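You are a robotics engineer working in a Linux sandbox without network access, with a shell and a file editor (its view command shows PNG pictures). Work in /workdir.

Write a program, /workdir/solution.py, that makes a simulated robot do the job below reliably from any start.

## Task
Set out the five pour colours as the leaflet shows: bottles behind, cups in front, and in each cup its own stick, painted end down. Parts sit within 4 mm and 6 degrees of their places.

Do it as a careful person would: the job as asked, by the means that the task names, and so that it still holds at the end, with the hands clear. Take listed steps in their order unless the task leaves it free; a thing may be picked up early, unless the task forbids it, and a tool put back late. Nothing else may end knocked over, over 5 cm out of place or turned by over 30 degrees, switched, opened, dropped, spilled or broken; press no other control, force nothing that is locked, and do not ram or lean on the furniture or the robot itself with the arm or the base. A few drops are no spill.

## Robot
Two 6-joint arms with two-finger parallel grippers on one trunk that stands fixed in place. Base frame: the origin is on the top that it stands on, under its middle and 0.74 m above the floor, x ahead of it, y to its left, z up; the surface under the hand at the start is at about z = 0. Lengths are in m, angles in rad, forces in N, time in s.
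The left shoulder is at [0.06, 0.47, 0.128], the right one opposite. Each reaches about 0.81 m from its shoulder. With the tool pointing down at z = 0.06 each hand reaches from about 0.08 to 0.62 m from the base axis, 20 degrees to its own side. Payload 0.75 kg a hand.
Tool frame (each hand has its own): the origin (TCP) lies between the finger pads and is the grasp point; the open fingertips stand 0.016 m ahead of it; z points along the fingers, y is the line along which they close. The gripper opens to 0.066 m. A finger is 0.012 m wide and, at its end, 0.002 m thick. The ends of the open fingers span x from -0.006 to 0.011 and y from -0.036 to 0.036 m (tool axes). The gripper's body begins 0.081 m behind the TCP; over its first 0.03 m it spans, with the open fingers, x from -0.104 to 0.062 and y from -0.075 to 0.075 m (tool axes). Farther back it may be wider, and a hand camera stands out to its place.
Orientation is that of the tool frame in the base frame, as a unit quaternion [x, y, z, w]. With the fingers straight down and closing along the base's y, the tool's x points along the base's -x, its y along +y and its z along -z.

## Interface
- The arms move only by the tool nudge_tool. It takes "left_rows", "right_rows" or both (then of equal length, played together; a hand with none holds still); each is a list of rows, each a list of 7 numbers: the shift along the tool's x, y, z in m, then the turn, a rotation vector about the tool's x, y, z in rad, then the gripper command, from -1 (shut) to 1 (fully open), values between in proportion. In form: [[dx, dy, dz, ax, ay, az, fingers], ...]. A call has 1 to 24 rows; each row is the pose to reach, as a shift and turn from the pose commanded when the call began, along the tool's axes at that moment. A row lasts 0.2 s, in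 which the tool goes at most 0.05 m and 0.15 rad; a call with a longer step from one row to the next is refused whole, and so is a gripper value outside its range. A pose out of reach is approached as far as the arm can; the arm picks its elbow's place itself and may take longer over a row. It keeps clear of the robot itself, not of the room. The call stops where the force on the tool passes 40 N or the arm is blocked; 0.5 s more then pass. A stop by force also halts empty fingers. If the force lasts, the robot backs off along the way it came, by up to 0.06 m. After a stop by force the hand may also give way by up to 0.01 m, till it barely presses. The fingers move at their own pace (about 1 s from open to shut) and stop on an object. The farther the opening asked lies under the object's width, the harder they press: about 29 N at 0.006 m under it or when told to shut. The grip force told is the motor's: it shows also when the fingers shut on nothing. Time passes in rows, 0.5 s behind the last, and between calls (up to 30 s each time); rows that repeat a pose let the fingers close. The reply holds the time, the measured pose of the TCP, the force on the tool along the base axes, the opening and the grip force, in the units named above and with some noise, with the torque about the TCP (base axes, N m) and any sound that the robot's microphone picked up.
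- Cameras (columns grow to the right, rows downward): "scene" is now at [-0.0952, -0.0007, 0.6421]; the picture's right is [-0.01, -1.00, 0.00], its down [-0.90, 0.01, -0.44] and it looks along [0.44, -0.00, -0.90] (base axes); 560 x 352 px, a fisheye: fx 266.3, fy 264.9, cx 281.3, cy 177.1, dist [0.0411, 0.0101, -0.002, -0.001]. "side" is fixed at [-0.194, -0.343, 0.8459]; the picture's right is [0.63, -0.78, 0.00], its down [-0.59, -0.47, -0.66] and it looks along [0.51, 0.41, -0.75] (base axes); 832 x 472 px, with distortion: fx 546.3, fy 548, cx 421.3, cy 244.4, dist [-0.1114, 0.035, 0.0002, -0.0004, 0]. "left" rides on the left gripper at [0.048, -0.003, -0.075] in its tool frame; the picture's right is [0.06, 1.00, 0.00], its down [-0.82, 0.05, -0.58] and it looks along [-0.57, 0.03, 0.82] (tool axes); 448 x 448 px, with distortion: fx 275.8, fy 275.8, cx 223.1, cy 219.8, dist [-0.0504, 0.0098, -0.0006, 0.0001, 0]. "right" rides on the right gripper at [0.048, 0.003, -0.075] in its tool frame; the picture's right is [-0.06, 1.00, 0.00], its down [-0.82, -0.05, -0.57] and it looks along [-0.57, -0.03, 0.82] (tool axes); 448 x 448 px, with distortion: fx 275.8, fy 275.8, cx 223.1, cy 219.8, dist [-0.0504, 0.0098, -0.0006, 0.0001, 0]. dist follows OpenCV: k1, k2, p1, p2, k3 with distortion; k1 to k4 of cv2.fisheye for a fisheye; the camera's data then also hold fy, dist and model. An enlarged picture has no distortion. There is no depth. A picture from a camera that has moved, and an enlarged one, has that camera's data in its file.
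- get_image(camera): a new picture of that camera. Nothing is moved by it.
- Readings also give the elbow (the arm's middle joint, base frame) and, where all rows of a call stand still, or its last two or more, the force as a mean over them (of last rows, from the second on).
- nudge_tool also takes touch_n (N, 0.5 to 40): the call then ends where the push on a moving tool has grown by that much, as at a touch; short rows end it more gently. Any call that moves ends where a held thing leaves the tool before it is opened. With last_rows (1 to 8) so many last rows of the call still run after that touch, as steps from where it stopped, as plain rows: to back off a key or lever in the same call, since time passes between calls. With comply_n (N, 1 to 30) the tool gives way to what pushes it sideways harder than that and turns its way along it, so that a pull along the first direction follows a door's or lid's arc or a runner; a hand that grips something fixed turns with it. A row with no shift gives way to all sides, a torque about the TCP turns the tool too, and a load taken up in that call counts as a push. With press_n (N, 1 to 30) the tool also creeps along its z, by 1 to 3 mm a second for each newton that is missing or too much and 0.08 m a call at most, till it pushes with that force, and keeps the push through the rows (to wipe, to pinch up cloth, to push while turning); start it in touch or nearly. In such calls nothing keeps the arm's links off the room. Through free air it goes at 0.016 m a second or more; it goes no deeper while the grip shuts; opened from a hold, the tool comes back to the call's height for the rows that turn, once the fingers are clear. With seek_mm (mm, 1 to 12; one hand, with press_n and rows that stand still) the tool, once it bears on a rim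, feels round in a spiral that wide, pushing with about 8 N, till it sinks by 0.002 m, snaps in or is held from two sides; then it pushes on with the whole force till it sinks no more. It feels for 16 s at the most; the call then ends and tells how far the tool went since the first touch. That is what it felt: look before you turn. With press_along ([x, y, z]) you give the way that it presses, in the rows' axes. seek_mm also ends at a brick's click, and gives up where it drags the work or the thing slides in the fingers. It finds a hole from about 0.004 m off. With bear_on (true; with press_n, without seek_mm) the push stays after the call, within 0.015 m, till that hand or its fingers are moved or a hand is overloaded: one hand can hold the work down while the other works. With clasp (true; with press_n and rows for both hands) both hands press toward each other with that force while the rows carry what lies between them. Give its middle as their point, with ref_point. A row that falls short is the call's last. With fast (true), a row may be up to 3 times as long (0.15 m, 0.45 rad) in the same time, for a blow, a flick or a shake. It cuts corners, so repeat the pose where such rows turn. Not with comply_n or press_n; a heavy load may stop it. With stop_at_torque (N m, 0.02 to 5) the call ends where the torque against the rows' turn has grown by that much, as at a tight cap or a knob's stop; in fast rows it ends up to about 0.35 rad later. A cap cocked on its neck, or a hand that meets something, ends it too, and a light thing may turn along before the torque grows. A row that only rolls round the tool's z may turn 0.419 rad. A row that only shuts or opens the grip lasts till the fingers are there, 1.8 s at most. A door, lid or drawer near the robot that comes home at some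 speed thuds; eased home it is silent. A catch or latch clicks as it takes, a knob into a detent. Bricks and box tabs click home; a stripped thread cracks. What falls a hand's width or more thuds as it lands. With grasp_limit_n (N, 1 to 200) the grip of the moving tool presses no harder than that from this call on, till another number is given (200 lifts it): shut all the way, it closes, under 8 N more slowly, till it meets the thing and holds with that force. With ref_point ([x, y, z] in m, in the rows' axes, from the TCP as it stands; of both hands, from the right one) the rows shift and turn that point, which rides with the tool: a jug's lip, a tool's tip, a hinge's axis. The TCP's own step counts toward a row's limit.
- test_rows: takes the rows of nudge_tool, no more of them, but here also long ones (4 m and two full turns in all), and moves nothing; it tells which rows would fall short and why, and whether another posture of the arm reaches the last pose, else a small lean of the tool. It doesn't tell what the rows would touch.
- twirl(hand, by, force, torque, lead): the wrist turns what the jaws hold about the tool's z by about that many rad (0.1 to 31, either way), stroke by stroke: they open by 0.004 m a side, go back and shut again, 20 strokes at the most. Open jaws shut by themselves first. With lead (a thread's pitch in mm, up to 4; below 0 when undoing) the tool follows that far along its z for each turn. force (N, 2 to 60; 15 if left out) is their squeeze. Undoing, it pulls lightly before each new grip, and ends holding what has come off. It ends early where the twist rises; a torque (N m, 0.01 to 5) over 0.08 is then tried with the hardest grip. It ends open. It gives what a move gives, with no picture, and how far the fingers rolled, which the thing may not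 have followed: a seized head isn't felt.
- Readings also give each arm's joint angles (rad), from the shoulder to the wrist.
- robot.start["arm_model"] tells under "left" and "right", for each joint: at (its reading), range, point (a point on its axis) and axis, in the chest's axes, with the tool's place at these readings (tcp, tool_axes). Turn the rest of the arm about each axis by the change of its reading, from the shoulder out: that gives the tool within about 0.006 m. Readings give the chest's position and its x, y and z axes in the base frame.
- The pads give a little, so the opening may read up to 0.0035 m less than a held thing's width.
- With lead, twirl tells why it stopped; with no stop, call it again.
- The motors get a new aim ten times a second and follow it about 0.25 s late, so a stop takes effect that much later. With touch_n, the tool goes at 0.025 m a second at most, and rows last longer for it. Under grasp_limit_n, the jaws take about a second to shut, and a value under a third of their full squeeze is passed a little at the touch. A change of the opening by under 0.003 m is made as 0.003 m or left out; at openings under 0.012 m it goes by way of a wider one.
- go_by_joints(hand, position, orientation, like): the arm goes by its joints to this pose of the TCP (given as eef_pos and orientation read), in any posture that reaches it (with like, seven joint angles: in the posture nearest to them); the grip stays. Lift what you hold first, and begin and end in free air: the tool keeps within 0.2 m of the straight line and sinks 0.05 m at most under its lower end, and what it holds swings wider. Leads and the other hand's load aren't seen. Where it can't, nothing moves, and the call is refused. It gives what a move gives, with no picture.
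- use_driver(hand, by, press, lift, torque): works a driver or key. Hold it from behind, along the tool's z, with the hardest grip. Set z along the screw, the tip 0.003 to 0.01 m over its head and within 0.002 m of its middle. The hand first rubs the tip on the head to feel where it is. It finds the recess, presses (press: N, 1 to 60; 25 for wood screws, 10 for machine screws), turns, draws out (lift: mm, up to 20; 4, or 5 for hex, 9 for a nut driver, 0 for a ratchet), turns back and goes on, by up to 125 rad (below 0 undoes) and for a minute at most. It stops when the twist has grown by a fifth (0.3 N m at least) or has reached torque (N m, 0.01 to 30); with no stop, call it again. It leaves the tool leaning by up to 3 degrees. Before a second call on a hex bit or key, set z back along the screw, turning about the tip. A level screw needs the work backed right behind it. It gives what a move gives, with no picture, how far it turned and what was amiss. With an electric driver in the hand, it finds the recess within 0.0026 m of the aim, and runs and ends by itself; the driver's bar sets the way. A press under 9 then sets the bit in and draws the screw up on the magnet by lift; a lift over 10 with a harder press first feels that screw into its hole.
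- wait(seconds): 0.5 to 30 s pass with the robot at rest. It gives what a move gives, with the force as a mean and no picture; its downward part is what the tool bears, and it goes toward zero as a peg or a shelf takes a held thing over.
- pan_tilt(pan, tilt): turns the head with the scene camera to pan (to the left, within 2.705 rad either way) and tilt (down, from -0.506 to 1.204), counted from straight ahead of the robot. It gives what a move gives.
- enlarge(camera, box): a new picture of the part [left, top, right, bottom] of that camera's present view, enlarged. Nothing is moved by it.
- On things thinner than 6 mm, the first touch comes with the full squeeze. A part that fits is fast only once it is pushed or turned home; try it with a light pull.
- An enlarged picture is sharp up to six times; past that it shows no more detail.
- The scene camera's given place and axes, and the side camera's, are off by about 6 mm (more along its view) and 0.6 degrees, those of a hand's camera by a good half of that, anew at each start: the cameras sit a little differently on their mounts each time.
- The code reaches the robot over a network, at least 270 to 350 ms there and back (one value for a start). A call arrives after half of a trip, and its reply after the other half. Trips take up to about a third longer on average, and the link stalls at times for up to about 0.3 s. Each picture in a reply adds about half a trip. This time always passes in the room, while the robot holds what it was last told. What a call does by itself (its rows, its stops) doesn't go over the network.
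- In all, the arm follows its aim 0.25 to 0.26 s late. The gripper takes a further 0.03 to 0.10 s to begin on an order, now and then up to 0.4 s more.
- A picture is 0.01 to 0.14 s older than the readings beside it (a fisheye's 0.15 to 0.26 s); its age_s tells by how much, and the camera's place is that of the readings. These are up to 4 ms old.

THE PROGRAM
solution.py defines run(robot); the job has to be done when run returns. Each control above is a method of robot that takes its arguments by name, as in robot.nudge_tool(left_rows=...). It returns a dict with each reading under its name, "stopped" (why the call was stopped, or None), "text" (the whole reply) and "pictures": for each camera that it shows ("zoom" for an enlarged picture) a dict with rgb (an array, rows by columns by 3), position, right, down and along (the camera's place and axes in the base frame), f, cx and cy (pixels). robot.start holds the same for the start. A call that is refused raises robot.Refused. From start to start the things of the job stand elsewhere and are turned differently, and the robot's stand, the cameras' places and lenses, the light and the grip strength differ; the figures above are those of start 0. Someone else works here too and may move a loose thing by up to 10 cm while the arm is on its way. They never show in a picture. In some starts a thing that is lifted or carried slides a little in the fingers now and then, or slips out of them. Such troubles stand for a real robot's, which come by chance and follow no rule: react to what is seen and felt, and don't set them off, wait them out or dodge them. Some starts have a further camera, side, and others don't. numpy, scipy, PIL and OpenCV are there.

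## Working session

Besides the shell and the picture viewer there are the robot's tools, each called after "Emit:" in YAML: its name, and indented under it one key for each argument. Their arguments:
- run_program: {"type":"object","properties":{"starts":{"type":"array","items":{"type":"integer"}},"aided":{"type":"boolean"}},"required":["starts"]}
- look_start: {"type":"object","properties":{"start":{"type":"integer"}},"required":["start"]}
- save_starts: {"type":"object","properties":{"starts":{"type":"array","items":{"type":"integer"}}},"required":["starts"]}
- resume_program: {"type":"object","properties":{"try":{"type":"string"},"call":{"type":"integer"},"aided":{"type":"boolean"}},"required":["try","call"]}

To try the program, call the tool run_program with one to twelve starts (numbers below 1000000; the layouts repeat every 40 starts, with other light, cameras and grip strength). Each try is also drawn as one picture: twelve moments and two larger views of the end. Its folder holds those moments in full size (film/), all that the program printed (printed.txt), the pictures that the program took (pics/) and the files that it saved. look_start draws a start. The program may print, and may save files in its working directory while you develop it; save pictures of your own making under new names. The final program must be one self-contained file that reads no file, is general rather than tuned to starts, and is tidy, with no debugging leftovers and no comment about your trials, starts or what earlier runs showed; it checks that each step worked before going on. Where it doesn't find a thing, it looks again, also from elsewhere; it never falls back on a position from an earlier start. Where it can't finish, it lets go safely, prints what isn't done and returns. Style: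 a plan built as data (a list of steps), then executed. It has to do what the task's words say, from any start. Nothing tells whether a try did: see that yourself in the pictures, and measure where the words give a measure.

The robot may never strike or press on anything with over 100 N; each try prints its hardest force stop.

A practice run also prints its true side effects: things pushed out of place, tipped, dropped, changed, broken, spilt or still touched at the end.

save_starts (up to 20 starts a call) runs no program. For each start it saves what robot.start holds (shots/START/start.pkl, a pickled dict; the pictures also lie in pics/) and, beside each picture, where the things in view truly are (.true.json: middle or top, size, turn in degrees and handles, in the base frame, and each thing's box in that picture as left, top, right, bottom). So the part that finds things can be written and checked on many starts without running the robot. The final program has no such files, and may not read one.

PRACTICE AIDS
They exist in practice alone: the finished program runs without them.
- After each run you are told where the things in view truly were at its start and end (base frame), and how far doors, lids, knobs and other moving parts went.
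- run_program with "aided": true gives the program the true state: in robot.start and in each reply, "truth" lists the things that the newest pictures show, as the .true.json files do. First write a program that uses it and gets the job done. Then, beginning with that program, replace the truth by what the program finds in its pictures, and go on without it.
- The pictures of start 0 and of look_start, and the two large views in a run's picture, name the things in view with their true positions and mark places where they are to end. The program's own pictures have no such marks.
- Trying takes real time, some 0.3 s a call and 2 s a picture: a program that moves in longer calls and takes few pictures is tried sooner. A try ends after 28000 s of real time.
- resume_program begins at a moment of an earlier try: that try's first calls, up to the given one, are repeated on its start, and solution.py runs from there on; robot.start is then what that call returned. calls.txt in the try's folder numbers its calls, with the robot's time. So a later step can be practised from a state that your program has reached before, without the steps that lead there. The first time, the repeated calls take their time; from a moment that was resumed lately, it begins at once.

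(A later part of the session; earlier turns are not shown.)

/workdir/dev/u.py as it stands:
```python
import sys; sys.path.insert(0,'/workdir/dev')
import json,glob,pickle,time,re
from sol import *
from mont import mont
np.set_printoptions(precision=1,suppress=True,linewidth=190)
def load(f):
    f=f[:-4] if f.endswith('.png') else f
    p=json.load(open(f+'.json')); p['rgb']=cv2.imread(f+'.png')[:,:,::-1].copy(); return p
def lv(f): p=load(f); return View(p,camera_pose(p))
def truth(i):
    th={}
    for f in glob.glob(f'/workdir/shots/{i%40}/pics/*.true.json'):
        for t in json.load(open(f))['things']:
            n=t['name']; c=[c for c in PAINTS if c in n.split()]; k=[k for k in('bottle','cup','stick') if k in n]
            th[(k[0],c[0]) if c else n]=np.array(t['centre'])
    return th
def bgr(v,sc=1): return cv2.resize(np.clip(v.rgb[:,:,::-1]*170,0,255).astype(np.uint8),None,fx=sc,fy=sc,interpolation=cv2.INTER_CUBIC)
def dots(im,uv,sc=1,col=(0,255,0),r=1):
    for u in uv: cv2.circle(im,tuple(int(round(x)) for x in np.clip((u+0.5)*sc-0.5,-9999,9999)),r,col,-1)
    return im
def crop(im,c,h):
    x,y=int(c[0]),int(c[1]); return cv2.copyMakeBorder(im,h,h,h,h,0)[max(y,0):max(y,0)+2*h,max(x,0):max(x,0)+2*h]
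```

```bash
cd /workdir/dev; cat src/70_planning.py; cat dbg.py
```

```text
# ---------------------------------------------------------------- planning grasps and routes

# How a thing is handled: at what height, how slanted, how turned and how deep in the fingers it may be gripped,
# from how far the hand closes in, how wide it opens to take and to leave it, how wide the grip and how hard.
Handling = namedtuple("Handling", "height tilts spin depth approach take leave width squeeze")
STANDING = {
    "bottle": Handling(0.070, (0, 10, 20, 30, 40, 50, 60, 75), 0, 0, 0.065, 0.056, 0.048, 0.031, 16),
    "cup": Handling(0.058, (0, 10, 20, 30, 45, 60), 0, 0, 0.05, 0.066, 0.066, 0.051, 7),
    "stick": Handling(0.103, (0, 15, -15, 30, -30, 45, -45, 55, -55), 90, 0.006, 0.05, 0.026, 0.03, 0.002, 20),
}
LYING = {
    "bottle": STANDING["bottle"]._replace(height=0.06, tilts=(45, -45, 60, -60, 75, -75), depth=0.009),
    "cup": STANDING["cup"]._replace(tilts=(45, -45, 60, -60, 75, -75), depth=0.004),
    "stick": STANDING["stick"]._replace(height=0.09, tilts=(50, -50, 65, -65), spin=0, depth=0.016, take=0.034, width=0.013),
}
GIVING = STANDING["stick"]._replace(height=0.056, tilts=(62, -62, 70, -70))
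TAKING = STANDING["stick"]._replace(height=0.107)

# Where a thing is to stand, and the shift from there to where it hovers before it is set down.
Goal = namedtuple("Goal", "T way_in")
Choice = namedtuple("Choice", "cost arm grasp how", defaults=[None] * 3)


def cheapest(choices):
    return min(choices, key=lambda choice: choice.cost, default=Choice(np.inf))


def handling(thing, T):
    return (STANDING if lean_of(T) < 0.8 else LYING)[thing.kind]


def grasp_of(how, tilt):
    """The tool's pose in the thing's axes; a positive tilt lowers the side of the hand's camera."""
    R = about(Z, np.radians(how.spin)) @ DOWN @ about(Y, -np.radians(tilt))
    return pose(Z * how.height, R) @ pose([-PAD_X, 0, -how.depth])


def centred(hold):
    """A thing's pose in tool axes, with its axis brought into the plane midway between the fingers."""
    axis = hold[:3, 2]
    return pose(hold[:3, 3] * [1, 0, 1], swing(axis, unit(axis * [1, 0, 1])) @ hold[:3, :3])


def spins(kind):
    """The turns about its own axis that leave a thing as it was."""
    count = 2 if kind == "stick" else 36
    return pose(R=about(Z, np.arange(count) * 2 * np.pi / count))


def lift_of(thing, T):
    """The shift that takes a thing clear of what it stands in."""
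    on_tray = T[2, 3] > BOARD_TOP - 0.003
    if thing.kind == "stick":
        return Z * (0.08 if on_tray else 0.045)
    return Z * (0.045 if on_tray or lean_of(T) > 0.8 else 0.025)


def station_costs(arm, tools, approach, way_in, opening, solids):
    """What it costs to have the hand at each of these poses, coming along its axis and leaving by way_in."""
    way = [tools @ pose(-Z * approach * share) for share in (0, 0.5, 1)] + [shifted(tools, way_in)]
    q = arm.joints_for(np.stack(way, 1))
    room, costs = leeway(q).min(1), np.full(len(tools), np.inf)
    near = room > 0
    if near.any():
        gap = arm.clearance(q[near], hand_spheres(opening), solids).min(1)
        strain = np.maximum(0.3 - room[near], 0) + 0.1 * abs(q[near, 0, 5]) + 0.08 * abs(q[near, 0, 3])
        costs[near] = np.where(gap > 0.002, strain + 0.02 / np.clip(gap, 1e-3, 0.025) - 0.8, np.inf)
    return costs


def station(arm, kind, goal, grasp, opening, solids):
    """The best way round the thing's axis for this grasp at that goal."""
    grasps = spins(kind) @ grasp
    costs = station_costs(arm, goal.T @ grasps, STANDING[kind].approach, goal.way_in, opening, solids)
    return Choice(costs.min(), arm, grasps[costs.argmin()])


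def transfer(arms, thing, how, start, goal, solids):
    """The best arm and grasp to take the thing from start and, if there is a goal, leave it there."""
    choices = []
    for arm, tilt in itertools.product(arms, how.tilts):
        slant = 1.5 * np.radians(tilt) ** 2
        if slant < cheapest(choices).cost:
            grasp = grasp_of(how, tilt)
            choice = station(arm, thing.kind, Goal(start, lift_of(thing, start)), grasp, how.take, solids)
            if goal and choice.cost < np.inf:
                slant += station(arm, thing.kind, goal, grasp, how.leave, solids).cost
            choices.append(choice._replace(cost=choice.cost + slant, how=how))
    return cheapest(choices)


def free_spots(thing, goal, solids):
    """Open places on the table between the arms, those in easiest reach first."""
    spots = grid(np.arange(0.11, 0.5, 0.02), np.arange(-0.2, 0.26, 0.02), [0.0])
    gap = distance(spots + 0.011 * Z, [solid for solid in solids if solid.half[2] < 0.4 or solid.radius])
    reach = cdist(spots, np.array(list(SHOULDERS.values())) * [1, 1, 0]).max(1)
    costs = reach + 2 * np.maximum(0.075 - gap, 0) + 0.1 * norm(spots - goal.T[:3, 3])
    chosen = []
    for i in np.argsort(costs):
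        if gap[i] > STANDING[thing.kind].width / 2 + 0.02 and all(norm(spots[i] - spot) > 0.035 for spot in chosen):
            chosen.append(spots[i])
    return [Goal(pose(spot), 0.02 * Z) for spot in chosen[:8]]


def meeting(giver, hold, taker, goal, solids):
    """Where the giver is to offer the stick that it has at hold, and the taker's choice of grasp there."""
    how, best = TAKING, (Choice(np.inf), None)
    x, y, z, yaw, lean = grid([0.16, 0.23, 0.3], np.arange(-0.16, 0.1, 0.05), [0.06, 0.1, 0.14],
                              [-0.4, 0, 0.4, np.pi - 0.4, np.pi, np.pi + 0.4], [-0.3, 0, 0.3]).T
    places = pose(np.c_[x, y, z], about(X, lean) @ about(Z, yaw))
    giving = station_costs(giver, places @ inv(hold), how.approach, 0 * Z, how.leave, solids) + 3 * z + abs(lean) / 3
    giving[distance(places[:, :3, 3], solids) < 0.025] = np.inf
    places, giving = places[giving < np.inf], giving[giving < np.inf]
    spheres = hand_spheres(how.take)
    for tilt in how.tilts if len(places) else []:
        leaving = station(taker, "stick", goal, grasp_of(how, tilt), how.leave, solids).cost + np.radians(tilt) ** 2
        for grasp in spins("stick") @ grasp_of(how, tilt):
            gap = (distance(apply(grasp, spheres[:, :3]), gripper_solids(inv(hold), how.leave)) - spheres[:, 3]).min()
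            if gap > 0.003 and leaving < best[0].cost:
                costs = giving + station_costs(taker, places @ grasp, how.approach, 0.03 * Z, how.take, solids)
                cost = costs.min() + leaving + 0.02 / min(gap, 0.025) - 0.8
                if cost < best[0].cost:
                    best = Choice(cost, taker, grasp, how), places[costs.argmin()]
    return best


def route(arm, target, solids, margin):
    """Postures between which the arm can go straight by its joints to the target pose; low if it carries something."""
    ends = np.array([arm.q, arm.joints_for(target)])
    spheres, poses = arm.spheres(), arm.pose_at(ends)
    gaps = arm.clearance(ends, spheres, solids)

    def clear(a, b):
        q = joint_line(a, b, 0.015)
        allowed = (gaps - 0.002 + 0.25 * cdist(arm.pose_at(q)[:, :3, 3], poses[:, :3, 3])).min(1)
        return (arm.clearance(q, spheres, solids) >= np.minimum(allowed, margin)).all()

    sideways = np.r_[[0 * Z], circle(0, 0.06, 8), circle(0, 0.14, 8)]
    detours = np.concatenate([sideways + z * Z for z in (0, 0.025, 0.05, 0.08, 0.12, 0.18)])
    vias = [arm.joints_for(shifted(T, detours)) for T in poses]
    points = [T[:3, 3] + detours for T in poses]
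    prices = [np.where((leeway(q) > 0) | (norm(detours) == 0), norm(detours), np.inf) for q in vias]
    heights = detours[:, 2, None] + detours[:, 2]
    costs = prices[0][:, None] + prices[1] + cdist(*points) * (1 + (6 if arm.load else 0) * heights)
    usable = functools.cache(lambda end, i: clear(ends[end], vias[end][i]))
    for i, j in zip(*np.unravel_index(np.argsort(costs, axis=None)[:np.isfinite(costs).sum()], costs.shape)):
        if usable(0, i) and usable(1, j) and clear(vias[0][i], vias[1][j]):
            return [ends[0], vias[0][i], vias[1][j], ends[1]]
    raise Trouble(f"the {arm.side} arm finds no clear way")


def viewpoints(arm, tray, solids, count):
    """Tool poses, as unlike each other as may be, from which the hand's camera sees the tray."""
    column, tilt, heading, roll = grid(range(5), [0.15, 0.55], [-0.7, 0, 0.7], [-1.2, 0, 1.2]).T
    aims = apply(tray, np.outer((2 - column) * PITCH, Y))
    outward = np.arctan2(*(aims - SHOULDERS[arm.side])[:, 1::-1].T)
    R = about(Z, outward + heading) @ about(Y, -tilt) @ DOWN @ about(Z, roll)
    tools = pose(aims, R) @ pose([0.03, 0, -0.21])
    q = arm.joints_for(tools)
    good = (leeway(q) > 0.1) & (arm.clearance(q, arm.spheres(), solids) > 0.06)
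    tools, q, first = tools[good], q[good], (abs(roll) + tilt + abs(heading) + norm(aims - SHOULDERS[arm.side]))[good]
    chosen = [int(first.argmin())] if good.any() else []
    while 0 < len(chosen) < min(count, len(q)):
        chosen.append(int(cdist(q * JOINT_LEVERS, q[chosen] * JOINT_LEVERS).min(1).argmax()))
    return tools[chosen]
# ---- development recorder
import pickle, time, traceback, os, sys
np.set_printoptions(precision=1, suppress=True, linewidth=200)
LOG = open('log.txt', 'w'); REC = []; DEV = dict(calls=0, pic=0, truth={}, job=None, clock=0, t0=time.time())
def say(*a):
    print('%d/%.0fs' % (DEV['calls'], DEV['clock']), *a, file=LOG, flush=True)
class Spy:
    def __init__(s, r):
        s.r = r; s.start = r.start; s.Refused = r.Refused; s.take(r.start)
    def take(s, reply):
        DEV['clock'] = reply.get('clock', DEV['clock'])
        t = reply.get('truth')
        if t is not None:
            t = t['things'] if isinstance(t, dict) and 'things' in t else t
            for x in t:
                n = x['name']; c = [c for c in PAINTS if c in n.split()]; k = [k for k in ('bottle', 'cup', 'stick') if k in n]
                DEV['truth'][(k[0], c[0]) if c else n] = dict(x, call=DEV['calls'])
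            DEV.setdefault('first', dict(DEV['truth']))
    def __getattr__(s, name):
        def call(**k):
            DEV['calls'] += 1
            try: reply = getattr(s.r, name)(**k)
            except s.r.Refused as e:
                say('REFUSED', name, e); raise
            s.take(reply)
            for p in reply.get('pictures', {}).values(): p['call'] = DEV['calls']; DEV['last'] = p
            if reply.get('stopped') or 'sound' in reply.get('text', '').lower() or 'heard' in reply.get('text', '').lower(): say('REPLY', name, 'STOPPED', reply.get('stopped'), [l for l in reply['text'].split('\n') if not l.startswith(('left_', 'right_', 'chest', 'head', 'clock'))][:6].__repr__()[:500])
            DEV['reply'] = reply
            return reply
        return call
def to_mine():
    f = DEV.get('first', {}).get(('stick', 'teal'))
    if f is None or DEV['job'].scene.tray is None: return None
    return DEV['job'].scene.tray @ inv(pose([0.2955, 0.15 + f['centre'][1] - 0.037, 0]))
def versus(thing, T):
    t = DEV['truth'].get((thing.kind, thing.colour)); C = to_mine()
    if t is None or C is None or T is None: return ''
    h = dict(bottle=.052, cup=.035, stick=.057)[thing.kind]
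    return 'err %s tilt %.1f/%s%s' % ((apply(T, Z * h) - apply(C, t['centre'])) * 1e3, np.degrees(lean_of(T)), t['tilt'], '' if t['call'] == DEV['calls'] else ' (old %d)' % t['call'])
_vinit = View.__init__
def vinit(s, picture, *a, **k):
    _vinit(s, picture, *a, **k); s.picture = picture
View.__init__ = vinit
_fit = fit_outline
def fit_outline(view, outline, T, frame, spread, solids=(), reaches=(3, 2, 1.5)):
    f = _fit(view, outline, T, frame, spread, solids, reaches)
    who = getattr(outline, '__self__', None); name = outline.__name__ if who is None else who.kind + '_' + who.colour
    im = cv2.resize(np.asarray(view.picture['rgb'])[:, :, ::-1], None, fx=2, fy=2, interpolation=cv2.INTER_CUBIC).copy()
    for TT, col in ((T, (0, 0, 255)), (f.T, (0, 255, 0))):
        for u in project_outline(view, outline, TT, solids)[1]: cv2.circle(im, (int(u[0] * 2 + 1), int(u[1] * 2 + 1)), 1, col, -1)
    os.makedirs('fits', exist_ok=True); cv2.imwrite('fits/%03d_%s.jpg' % (view.picture.get('call', 0), name), im, [1, 85])
    say('   fit', name, f.matched, '%.2f' % f.share, 'moved', offset(T, f.T) * 1e3, versus(who, f.T) if who else '')
    return f
def keep(kind, view, **k):
    REC.append(dict(kind=kind, picture=view.picture, T=view.T.copy(), white=view.white, truth={a: dict(b) for a, b in DEV['truth'].items()}, C=to_mine(), tray=DEV['job'].scene.tray,
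                    things={a: b.T for a, b in DEV['job'].scene.things.items()}, rack=DEV['job'].scene.rack, card=DEV['job'].scene.card, **k))
def wrap_method(cls, name, before=None, after=None):
    f = getattr(cls, name, None)
    if f is None: return
    def g(s, *a, **k):
        if before: before(s, *a, **k)
        r = f(s, *a, **k)
        if after: after(r, s, *a, **k)
        return r
    setattr(cls, name, g)
def force(a): return np.array(DEV['reply'].get(a.side + '_ft_force', [0, 0, 0]))
wrap_method(Arm, 'glide', after=lambda r, s, T, *a, **k: say('      glide', s.side[0], offset(s.T, T) * 1e3, 'F', force(s), 'w %.1f' % (s.width * 1e3)))
wrap_method(Arm, 'enter', after=lambda r, s, A, T: say('      enter', s.side[0], offset(s.T, T) * 1e3, 'F', force(s), 'w %.1f' % (s.width * 1e3)))
wrap_method(Arm, 'settle', after=lambda r, s, T, *a, **k: say('      settle', s.side[0], offset(s.T, T) * 1e3, 'F', force(s), 'w %.1f' % (s.width * 1e3)))
wrap_method(Scene, 'measure_in_cup', after=lambda r, s, t: say('   INCUP', t, None if r is None else (r[:3, 3] - s.things['cup', t.colour].T[:3, 3]) * 1e3, versus(t, r), DEV['truth'].get(('stick', t.colour), {}).get('yaw')))
wrap_method(Arm, 'set_fingers', after=lambda r, s, *a, **k: say('   fingers', s.side, '%.1f' % (s.width * 1e3), DEV['reply'].get(s.side + '_grip_force'), force(s)))
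def _lb(s, view, *a): DEV['before'] = s.T; keep('learn', view, side=s.side, q=s.q, mount=s.mount, tool=s.T)
wrap_method(Arm, 'learn', _lb, lambda r, s, *a: say('   learn', s.side, r, offset(DEV['before'], s.T) * 1e3, (s.faults * 1e3).round().astype(int).tolist()))
def _look(r, s):
    keep('look', r, side=s.side, q=s.q, mount=s.mount, tool=s.T, load=s.load and (s.load.kind, s.load.colour), hold=s.hold, width=s.width, reading=s.reading)
wrap_method(Arm, 'look', after=_look)
wrap_method(Head, 'zoom', after=lambda r, s, *a: keep('zoom', r, arms=[dict(T=x.T, q=x.q, load=x.load and (x.load.kind, x.load.colour), hold=x.hold, width=x.width) for x in DEV['job'].arms]))
wrap_method(Job, '__init__', before=lambda s, r: DEV.update(job=s))
wrap_method(Job, 'travel', after=lambda r, s, arm, T, *a: say('   travel', arm.side, arm.T[:3, 3] * 1e3, 'miss', offset(arm.T, T) * 1e3))
wrap_method(Job, 'carry_out', lambda s, st: say('STEP', st, 'real %.0f' % (time.time() - DEV['t0'])))
wrap_method(Job, 'pick', lambda s, t, c: say(' PICK', c.arm.side, t, 'tilt %.0f cost %.1f' % (np.degrees(np.arctan2(-c.grasp[2, 0], -c.grasp[2, 2])), c.cost), t.T[:3, 3] * 1e3, versus(t, t.T)))
wrap_method(Job, 'place', lambda s, arm, g, *a: say(' PLACE', arm.side, arm.load, g.T[:3, 3] * 1e3))
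wrap_method(Job, 'hand_over', lambda s, arm, *a: say(' HANDOVER', arm.side))
def _hb(s, arm, *a): DEV['hold'] = arm.hold
wrap_method(Job, 'check_hold', _hb, lambda r, s, arm, *a: say('   hold', r, offset(DEV['hold'], arm.hold) * 1e3))
wrap_method(Scene, 'survey', after=lambda r, s: [say(s.order, s.tray[:3, 3] * 1e3)] + [say('  ', t, versus(t, t.T) if t.T is not None else None) for t in s.things.values()])
wrap_method(Scene, 'review', after=lambda r, s, *a: r and say('  REVIEW', [(str(t), versus(t, t.T)) for t in r]))
wrap_method(Job, 'locate', after=lambda r, s: say('  LOCATE lost', [str(t) for t in s.lost()]))
wrap_method(Job, 'recover', after=lambda r, s: say('  RECOVERED', [str(a.load) for a in s.arms]))
_tinit = Trouble.__init__
def tinit(s, *a):
    _tinit(s, *a); say('TROUBLE', *a)
Trouble.__init__ = tinit
_run = run
def _shut(s, arm):
    for i in range(2):
        arm.set_fingers(0, grasp_limit_n=20); arm.set_fingers(FULL_OPEN if i else 0.026)
if os.path.exists('/workdir/dev/shut.txt'): wrap_method(Job, 'calibrate', _shut)
def run(robot):
    try: _run(Spy(robot))
    except Exception:
        say(traceback.format_exc()); print(traceback.format_exc()[-500:])
    say('END real %.0f' % (time.time() - DEV['t0'])); print('calls', DEV['calls'], 'real %.0f' % (time.time() - DEV['t0']))
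    pickle.dump(REC, open('rec.pkl', 'wb'))
# ---- state snapshots for resume_program: /workdir/dev/resume.txt names a state file
def _dump(s, st):
    d = dict(arms=[{k: ([tuple(x) for x in v] if k == 'sightings' else v) for k, v in vars(a).items() if k not in ('robot', 'load', 'how')} for a in s.arms],
             scene={k: v for k, v in vars(s.scene).items() if k not in ('head', 'things')}, things={k: t.T for k, t in s.scene.things.items()},
             mount=s.head.mount, first=DEV.get('first'), truth=DEV['truth'], calls=DEV['calls'])
    os.makedirs('states', exist_ok=True); pickle.dump(d, open('states/%03d_%s_%s.pkl' % (DEV['calls'], st.kind, st.colour), 'wb'))
wrap_method(Job, 'carry_out', _dump)
_prepare = Job.prepare
def prepare(s):
    f = '/workdir/dev/resume.txt'
    if DEV['clock'] < 1 or not os.path.exists(f): return _prepare(s)
    d = pickle.load(open(open(f).read().strip(), 'rb'))
    for a, x in zip(s.arms, d['arms']): vars(a).update(x); a.sightings = [Sighting(*y) for y in a.sightings]
    vars(s.scene).update(d['scene']); s.head.mount = d['mount']; DEV['calls'] = d['calls']
    if d['first']: DEV['first'] = d['first']; DEV['truth'] = d['truth']
    for k, T in d['things'].items(): s.scene.things[k].T = T
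    s.head.look()
Job.prepare = prepare
```

```bash
cd /workdir/dev; cat src/80_job.py
```

```text
# ---------------------------------------------------------------- the job

Step = namedtuple("Step", "kind colour column")
SETBACKS, ROUNDS = 6, 3
LOOKOUTS = [(0.3, 0.55), (0.5, 0.35), (0.25, 0.2), (0.45, 0.05)]


def make_plan(scene):
    """Bottles, then cups, then sticks, each in an order that keeps the hands clear of those set out before."""
    plan = [Step("bottle", scene.order[column], column) for column in (2, 3, 1, 4, 0)]
    plan += [Step("cup", scene.order[column], column) for column in (4, 3, 2, 1, 0)]
    sticks = [Step("stick", colour, column) for column, colour in enumerate(scene.order)]
    places = {step: scene.things[step[:2]].T for step in sticks}
    sticks.sort(key=lambda step: 0 if places[step] is None else places[step][1, 3])
    return plan + sticks[-1:] + sticks[:-1]


class Job:
    def __init__(self, robot):
        self.robot = robot
        self.arms = [Arm(robot, side) for side in SHOULDERS]
        self.head = Head(robot)
        self.scene = Scene(self.head)
        self.sought = []

    def other(self, arm):
        return self.arms[1 - self.arms.index(arm)]

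    def holder(self, thing):
        return next((arm for arm in self.arms if arm.load is thing), None)

    def obstacles(self, arm, without=None):
        return self.scene.solids(without) + self.other(arm).solids()

    def goal_of(self, step):
        tray, socket = self.scene.tray, socket_centre("bottle" if step.kind == "bottle" else "cup", step.column)
        if step.kind != "stick":
            return Goal(tray @ pose(socket), Z * (RINGS[step.kind].top - BOARD_TOP + 0.008))
        if self.is_done(step._replace(kind="cup")):
            socket[:2] = apply(inv(tray), self.scene.things["cup", step.colour].T[:3, 3])[:2]
        return Goal(tray @ pose(socket) @ leaning_stick(), tray[:3, :3] @ [0, 0.012, 0.075])

    # ---- getting about

    def travel(self, arm, T, margin=0.022):
        if not arm.anchored:
            arm.anchor()
        stops = route(arm, T, self.obstacles(arm), margin)
        legs = [np.r_[joint_line(a, b, 0.03), [b]] for a, b in zip(stops, stops[1:]) if abs(b - a).max() > 1e-4]
        if legs:
            arm.follow(np.concatenate(legs))

    def park(self, *arms):
        for arm in arms:
            T = pose(SHOULDERS[arm.side] * [0, 1.1, 0] + [0.25, 0, 0.28], DOWN)
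            if norm(arm.miss(T)) > 0.05:
                self.travel(arm, T, 0.035)

    def prepare(self):
        self.park(*self.arms)
        self.scene.survey()
        for arm in self.arms:
            self.calibrate(arm)
            self.park(arm)

    def calibrate(self, arm):
        mounted = arm.find_fingers(arm.look())
        for T in viewpoints(arm, self.scene.tray, self.obstacles(arm), 9):
            self.travel(arm, T, 0.05)
            view = arm.look()
            mounted = mounted or arm.find_fingers(view)
            arm.learn(view, self.scene.tray, self.scene.loose_solids())
            if mounted and len(arm.sightings) >= 5:
                return
        if len(arm.sightings) < 3:
            raise Trouble(f"the {arm.side} hand's camera does not find the tray")

    # ---- looking

    def check_hold(self, arm, view):
        """Finds again how the thing sits between the fingers; gives None if it is out of sight, else whether it is there."""
        thing, T = arm.load, arm.T
        if thing.kind == "stick":
            blockers, enough = [solid for each in self.arms for solid in each.solids(loaded=False)], 0.6
        else:
            blockers, enough = gripper_solids(T, arm.width)[:-1] + thing.own_blockers(T @ arm.hold), 0.3
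        spread, before = [0.004, 0.0006, 0.004, 0.006, 0.08, 0.006], centred(arm.hold)

        def near(hold, reach, step, span):
            x, z, pitch = grid(steps(0.75 * reach, step), steps(reach, step), steps(20 * reach, 20 * step)).T
            return inv(T) @ snap(view, thing.outline, T @ pose(np.c_[x, 0 * x, z], about(Y, pitch)) @ hold, blockers, span)

        kept, slid = (fit_outline(view, thing.outline, T @ near(hold, 0.002, 0.0005, 1), T, spread, blockers)
                      for hold in (before, near(before, 0.012, 0.0012, 2)))
        if kept.visible < 24:
            return None
        fit = slid if slid.share > kept.share + 0.05 and slid.matched > kept.matched else kept
        if fit.share > enough:
            arm.hold = inv(T) @ fit.T
        return fit.share > enough

    def look_at_load(self, arm, view=None):
        """A stick is edge-on to the hand's camera, so the head looks at it."""
        if arm.load.kind == "stick":
            view = self.head.zoom(apply(arm.T @ arm.hold, Z * STICK_L / 2), 0.1)
        return self.check_hold(arm, view or arm.look())

    def review(self):
        moved = self.scene.review([solid for arm in self.arms for solid in arm.solids()])
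        if moved:
            raise Trouble(f"{moved[0]} is not where it was")

    def lost(self):
        return [thing for thing in self.scene.things.values() if thing.T is None and not self.holder(thing)]

    def locate(self):
        """Looks for what is lost, with the head turned several ways and then with the hands' cameras."""
        self.park(*self.arms)
        for pan, tilt in HEAD_POSES:
            if self.lost():
                self.head.face(pan, tilt)
                self.scene.scan(self.lost(), lying=True)
        self.head.face(*HEAD_POSES[0])
        for stick in self.lost():
            if stick.kind == "stick" and self.scene.things["cup", stick.colour].T is not None:
                stick.T = self.scene.measure_in_cup(stick)
        for arm in self.arms:
            for x, y in LOOKOUTS:
                if self.lost() and not arm.load:
                    arm.opening = FULL_OPEN
                    self.travel(arm, pose([x, y * np.sign(SHOULDERS[arm.side][1]), 0.27], DOWN), 0.04)
                    self.scene.search([arm.look()], self.lost(), lying=True)
            self.park(arm)
        self.sought = self.lost()

    # ---- skills

    def take(self, arm, thing, T, choice):
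        """From the pose before it, closes in on the thing that is at T and shuts the fingers on it."""
        how, tool = choice.how, T @ choice.grasp
        arm.enter(tool @ pose(-Z * how.approach * 0.8), tool)
        if not arm.is_at(tool, tool[:3, 2], 0.002):
            arm.settle(tool, tool[:3, 2], 0.002, gains=(0.6, 0.5))
        arm.set_fingers(0, grasp_limit_n=how.squeeze)
        if abs(arm.width - how.width) > 0.007:
            raise Trouble(f"the fingers shut to {arm.width:.3f} m, which is not {thing}")
        arm.load, arm.hold, arm.how, thing.T = thing, centred(inv(arm.T) @ T), how, None

    def approach(self, arm, T, choice):
        tool = T @ choice.grasp
        arm.opening = choice.how.take
        self.travel(arm, tool @ pose(-Z * choice.how.approach))
        arm.settle(tool @ pose(-Z * choice.how.approach * 0.8), tool[:3, 2], 0.0015, gains=(1, 0.6))

    def pick(self, thing, choice):
        arm = choice.arm
        self.approach(arm, thing.T, choice)
        self.review()
        if thing.kind != "stick" or choice.how is LYING["stick"]:
            thing.T = self.scene.measure(arm.look(), thing, thing.T, 0.012)
            if thing.T is None:
                raise Trouble(f"{thing} is not where it was")
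        lift = lift_of(thing, thing.T)
        self.take(arm, thing, thing.T, choice)
        raised = shifted(arm.T, lift)
        arm.glide(raised)
        if arm.miss(raised)[2] > 0.005:
            arm.glide(raised)
        if self.look_at_load(arm) is False:
            raise Trouble(f"{thing} is not seen in the hand")

    def release(self, arm):
        arm.load = None
        arm.set_fingers(arm.how.leave)
        arm.glide(arm.T @ pose(-Z * arm.how.approach))

    def place(self, arm, goal, grasp):
        """Sets the thing down at the goal; grasp tells from which side."""
        thing, target, down = arm.load, goal.T @ grasp @ arm.hold, -goal.way_in
        self.travel(arm, shifted(target @ inv(arm.hold), goal.way_in + 0.01 * Z))
        for attempt in range(4):
            view = arm.look()
            self.look_at_load(arm, view)
            arm.learn(view, self.scene.tray, self.scene.loose_solids() + thing.solids(arm.T @ arm.hold))
            T, foot = target @ inv(arm.hold), arm.hold[:3, 3]
            if attempt and arm.is_at(shifted(T, -down), down, 0.003, foot):
                break
            arm.settle(shifted(T, -down), down, 0.001, foot)
        if thing.kind == "stick":
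            T = shifted(T, 0.002 * Z)
        halfway = shifted(T, -down / 2)
        arm.enter(shifted(T, -down), halfway)
        if arm.miss(halfway, foot)[2] > -0.005:
            arm.glide(T, 0)
        if arm.miss(T, foot)[2] < -0.006:
            raise Trouble(f"{thing} does not go down")
        if thing.kind == "stick" and not arm.is_at(T, down, 0.0013, foot):
            arm.settle(T, down, 0.0013, foot, gains=(0.6, 0.5))
        thing.T = arm.T @ arm.hold
        self.release(arm)
        if thing.kind != "stick":
            thing.T = self.scene.measure(arm.look(), thing, target, 0.004)
        elif self.scene.in_cup(thing):
            self.park(*self.arms)
            thing.T = self.scene.measure_in_cup(thing)
        else:
            thing.T = None

    def hand_over(self, giver, goal):
        taker, stick = self.other(giver), giver.load
        choice, place = meeting(giver, giver.hold, taker, goal, self.scene.solids())
        if place is None:
            raise Trouble(f"the hands find no place to pass {stick}")
        self.travel(giver, place @ inv(giver.hold))
        if self.look_at_load(giver) is False:
            raise Trouble(f"{stick} is not seen in the hand")
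        T = giver.T @ giver.hold
        self.approach(taker, T, choice)
        self.take(taker, stick, T, choice)
        self.release(giver)
        self.park(giver)
        if self.look_at_load(taker) is False:
            raise Trouble(f"{stick} is not seen in the hand")

    # ---- deciding

    def fetch(self, thing, goal):
        if thing.kind == "stick":
            self.park(*self.arms)
        self.review()
        if thing.kind == "stick" and not self.scene.in_cup(thing):
            thing.T = self.scene.measure(self.head.zoom(apply(thing.T, Z * 0.05), 0.12), thing, thing.T, 0.005)
            if thing.T is None:
                raise Trouble(f"{thing} is not where it was")
        solids, how = self.scene.solids(thing), handling(thing, thing.T)
        choice = transfer(self.arms, thing, how, thing.T, goal, solids)
        if choice.cost > (3.2 if thing.kind == "stick" else 1.2):
            if thing.kind == "stick":
                relay = transfer(self.arms[1:], thing, GIVING, thing.T, None, solids)
            else:
                relay, _ = self.relay(thing, goal, solids, lambda spot: transfer(self.arms, thing, how, thing.T, spot, solids))
            choice = cheapest([choice, relay._replace(cost=relay.cost + 0.8)])
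        if choice.cost == np.inf:
            raise Trouble(f"no hand can get at {thing}")
        self.park(self.other(choice.arm))
        self.pick(thing, choice)

    def relay(self, thing, goal, solids, first_leg):
        """The best first leg to an open place from which the thing can then be brought to its goal."""
        best = Choice(np.inf), None
        for spot in free_spots(thing, goal, solids):
            choice = first_leg(spot)
            if choice.cost < best[0].cost:
                cost = choice.cost + transfer(self.arms, thing, STANDING[thing.kind], spot.T, goal, solids).cost
                best = (choice._replace(cost=cost), spot) if cost < best[0].cost else best
            if best[0].cost < 0.7:
                break
        return best

    def leaving(self, arm, goal):
        return station(arm, arm.load.kind, goal, inv(arm.hold), arm.how.leave, self.obstacles(arm))

    def deliver(self, arm, goal):
        thing, choice = arm.load, self.leaving(arm, goal)
        if choice.cost < np.inf:
            self.place(arm, goal, choice.grasp)
        elif thing.kind == "stick":
            self.hand_over(arm, goal)
        else:
            choice, spot = self.relay(thing, goal, self.scene.solids(), lambda spot: self.leaving(arm, spot))
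            if spot is None:
                raise Trouble(f"there is no open place to put {thing} down")
            self.place(arm, spot, choice.grasp)

    def put_aside(self, arm):
        """Frees the hand by leaving what it holds on the table."""
        for spot in free_spots(arm.load, Goal(arm.T, None), self.scene.solids()):
            choice = self.leaving(arm, spot)
            if choice.cost < np.inf:
                return self.place(arm, spot, choice.grasp)
        raise Trouble(f"there is no open place to put {arm.load} down")

    def is_done(self, step):
        T, goal = self.scene.things[step[:2]].T, self.goal_of(step).T
        if T is None:
            return False
        return norm(apply(T, 0.05 * Z) - apply(goal, 0.05 * Z)) < 0.005 and norm(T[:3, 2] - goal[:3, 2]) < np.radians(7)

    def advance(self, step):
        """Does the next thing that the step needs."""
        thing, goal = self.scene.things[step[:2]], self.goal_of(step)
        if self.holder(thing):
            return self.deliver(self.holder(thing), goal)
        for arm in self.arms:
            if arm.load:
                return self.put_aside(arm)
        if thing.T is None or set(self.lost()) - set(self.sought):
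            self.locate()
            if thing.T is None:
                raise Trouble(f"{thing} is not found")
        else:
            self.fetch(thing, goal)

    def recover(self):
        """Finds out what the hands still hold, and draws them back from whatever they are near."""
        replies = [self.robot.wait(seconds=0.5) for _ in range(5)]
        for arm in self.arms:
            arm.note(replies[-1])
            arm.width = np.mean([reply[f"{arm.side}_grip_width"] for reply in replies])
            if arm.load and not self.still_held(arm):
                arm.load = None
            try:
                if not arm.load and arm.opening == 0:
                    arm.set_fingers(min(arm.width + 0.025, FULL_OPEN))
                if arm.T[2, 3] < 0.17:
                    arm.glide(shifted(arm.T, 0.04 * Z) if arm.load else arm.T @ pose(-0.05 * Z))
            except Trouble as trouble:
                print(trouble)

    def still_held(self, arm):
        return arm.width > arm.how.width / 4 or (arm.load.kind == "stick" and self.look_at_load(arm))

    def persist(self, what, done, action):
        """Repeats the action till done, recovering from a few setbacks on the way."""
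        setbacks = 0
        for _ in range(2 * SETBACKS):
            if done() or setbacks == SETBACKS:
                return
            try:
                action()
            except (Trouble, self.robot.Refused) as trouble:
                print(f"{what}: {trouble}")
                setbacks += 1
                self.recover()

    def carry_out(self, step):
        if step.kind != "stick" or self.is_done(step._replace(kind="cup")):
            self.persist(f"{step.colour} {step.kind}", lambda: self.is_done(step), lambda: self.advance(step))

    def inspect(self):
        """Clears the hands away and looks the whole table over."""
        for arm in self.arms:
            self.persist("letting go", lambda: not arm.load, lambda: self.put_aside(arm))
        self.park(*self.arms)
        self.scene.review([solid for arm in self.arms for solid in arm.solids()])
        for thing in self.scene.things.values():
            if thing.T is not None and self.scene.in_cup(thing):
                thing.T = self.scene.measure_in_cup(thing)


def run(robot):
    job = Job(robot)
    job.prepare()
    plan = make_plan(job.scene)
    for _ in range(ROUNDS):
        for step in plan:
            job.carry_out(step)
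        job.inspect()
        undone = [step for step in plan if not job.is_done(step)]
        if not undone:
            break
    for step in undone:
        print(f"Not done: the {step.colour} {step.kind} is not in its place.")
```

```bash
cd /workdir; ls runs | tail -30; cat dev/sl.py dev/exp2.py; grep -n "left the tool" runs/015_start5/log.txt
```

```text
005_start3
006_start41
006_start42
006_start44
006_start45
006_start47
006_start49
007_start0
008_start0
009_start0
010_start0
011_start0
011_start2
011_start6
011_start9
012_start2
012_start9
013_start9
014_start1
014_start13
014_start7
014_start8
015_start1
015_start13
015_start4
015_start5
015_start7
015_start8
016_start1
016_start8
from u import *
def lever(side,q):
    el,wr,T=chain(side,q); S=SHOULDERS[side]; h=lambda p:np.hypot(*(p-S)[...,:2].T); g=(wr+T[...,:3,3])/2
    return np.stack([0*h(g),.25*h(el)+.25*h(wr)+.5*h(g),.3*(h(wr)-h(el))+.7*(h(g)-h(el)),0*h(g),h(g)-h(wr),0*h(g)],-1)
for d in ['016_start1','016_start8']:
    D=pickle.load(open(f'/workdir/runs/{d}/follow.pkl','rb'))
    for side in('left','right'):
        E=[e for e in D if e['side']==side and e['tag']=='move']
        q=np.array([e['q'] for e in E]); seen=np.array([e['aim']-e['q'] for e in E])*1e3; way=np.sign([e['path'][-1]-e['path'][-3] for e in E]); L=lever(side,q)
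        o=[]
        for j in range(6):
            for w in(-1,1):
                m=way[:,j]==w; x=L[m,j]-[0,.3,.3,0,0,0][j]; A=np.c_[np.ones(m.sum()),x]; c=np.linalg.lstsq(A,seen[m,j],rcond=None)[0]
                o.append('%.1f%s(%.1f)'%(c[0],'%+.0f'%c[1] if j in(1,2,4) else '',np.std(seen[m,j]-A@c)))
            o.append('|')
        print(d[-6:],side[0],' '.join(o))
print(L.min(0)*100,L.max(0)*100)
for j in (1,2):
  for w in (-1,1):
    m=np.where(way[:,j]==w)[0]; m=m[np.argsort(L[m,j])]; print(j,w,' '.join('%d:%d'%(L[i,j]*100,round(seen[i,j])) for i in m))
def run(robot):
    robot=Spy(robot); job=Job(robot); D=[]; rng=np.random.default_rng(1)
    _fo=Arm.follow
    def follow(s,path,gain=1):
        q0=s.q; _fo(s,path,0)
        D.append(dict(side=s.side,q0=q0,path=np.array(path),aim=posture(s.side,s.command),q=s.q,tag=DEV.get('tag')))
    Arm.follow=follow
    job.park(*job.arms)
    for arm in job.arms:
        sg=1 if arm.side=='left' else -1
        for (x,y,t,s) in [(0.33,0.4,0,0),(0.33,0.2,0,0),(0.33,0.05,0.1,0),(0.33,-0.05,0.35,0),(0.33,-0.12,0.6,0),(0.26,-0.14,0.8,0),(0.2,0.1,0.3,.6),(0.4,0.2,0.4,-.9),(0.25,0.55,0,0)]:
            y*=sg; yaw=np.arctan2(y-.47*sg,x-.06)
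            T=pose([x,y,0.21],about(Z,yaw+s)@about(Y,-t)@DOWN); DEV['tag']='travel'
            try: job.travel(arm,T)
            except Trouble: continue
            q=arm.joints_for(T)
            for k in range(7):
                if k%2==0: d=rng.choice([-1,1],6)*[.015,.04,.04,.02,.02,.02]
                else: d=-d
                DEV['tag']='move'
                arm.follow([q-d,q-d,*np.linspace(q-d,q+d*(.5 if k%2 else 0),5)[1:]])
        job.park(arm)
    pickle.dump(D,open('follow.pkl','wb'))
257:231/516s REPLY nudge_tool STOPPED stopped in row 6 (left hand): the held thing left the tool; the commanded pose is now the measured one ["left joints allow a turn about the tool's z of: [2.967, -2.967]", 'stopped in row 6 (left hand): the held thing left the tool; the commanded pose is now the measured one']
258:231/516s TROUBLE the left arm stopped: stopped in row 6 (left hand): the held thing left the tool; the commanded pose is now the measured one
```

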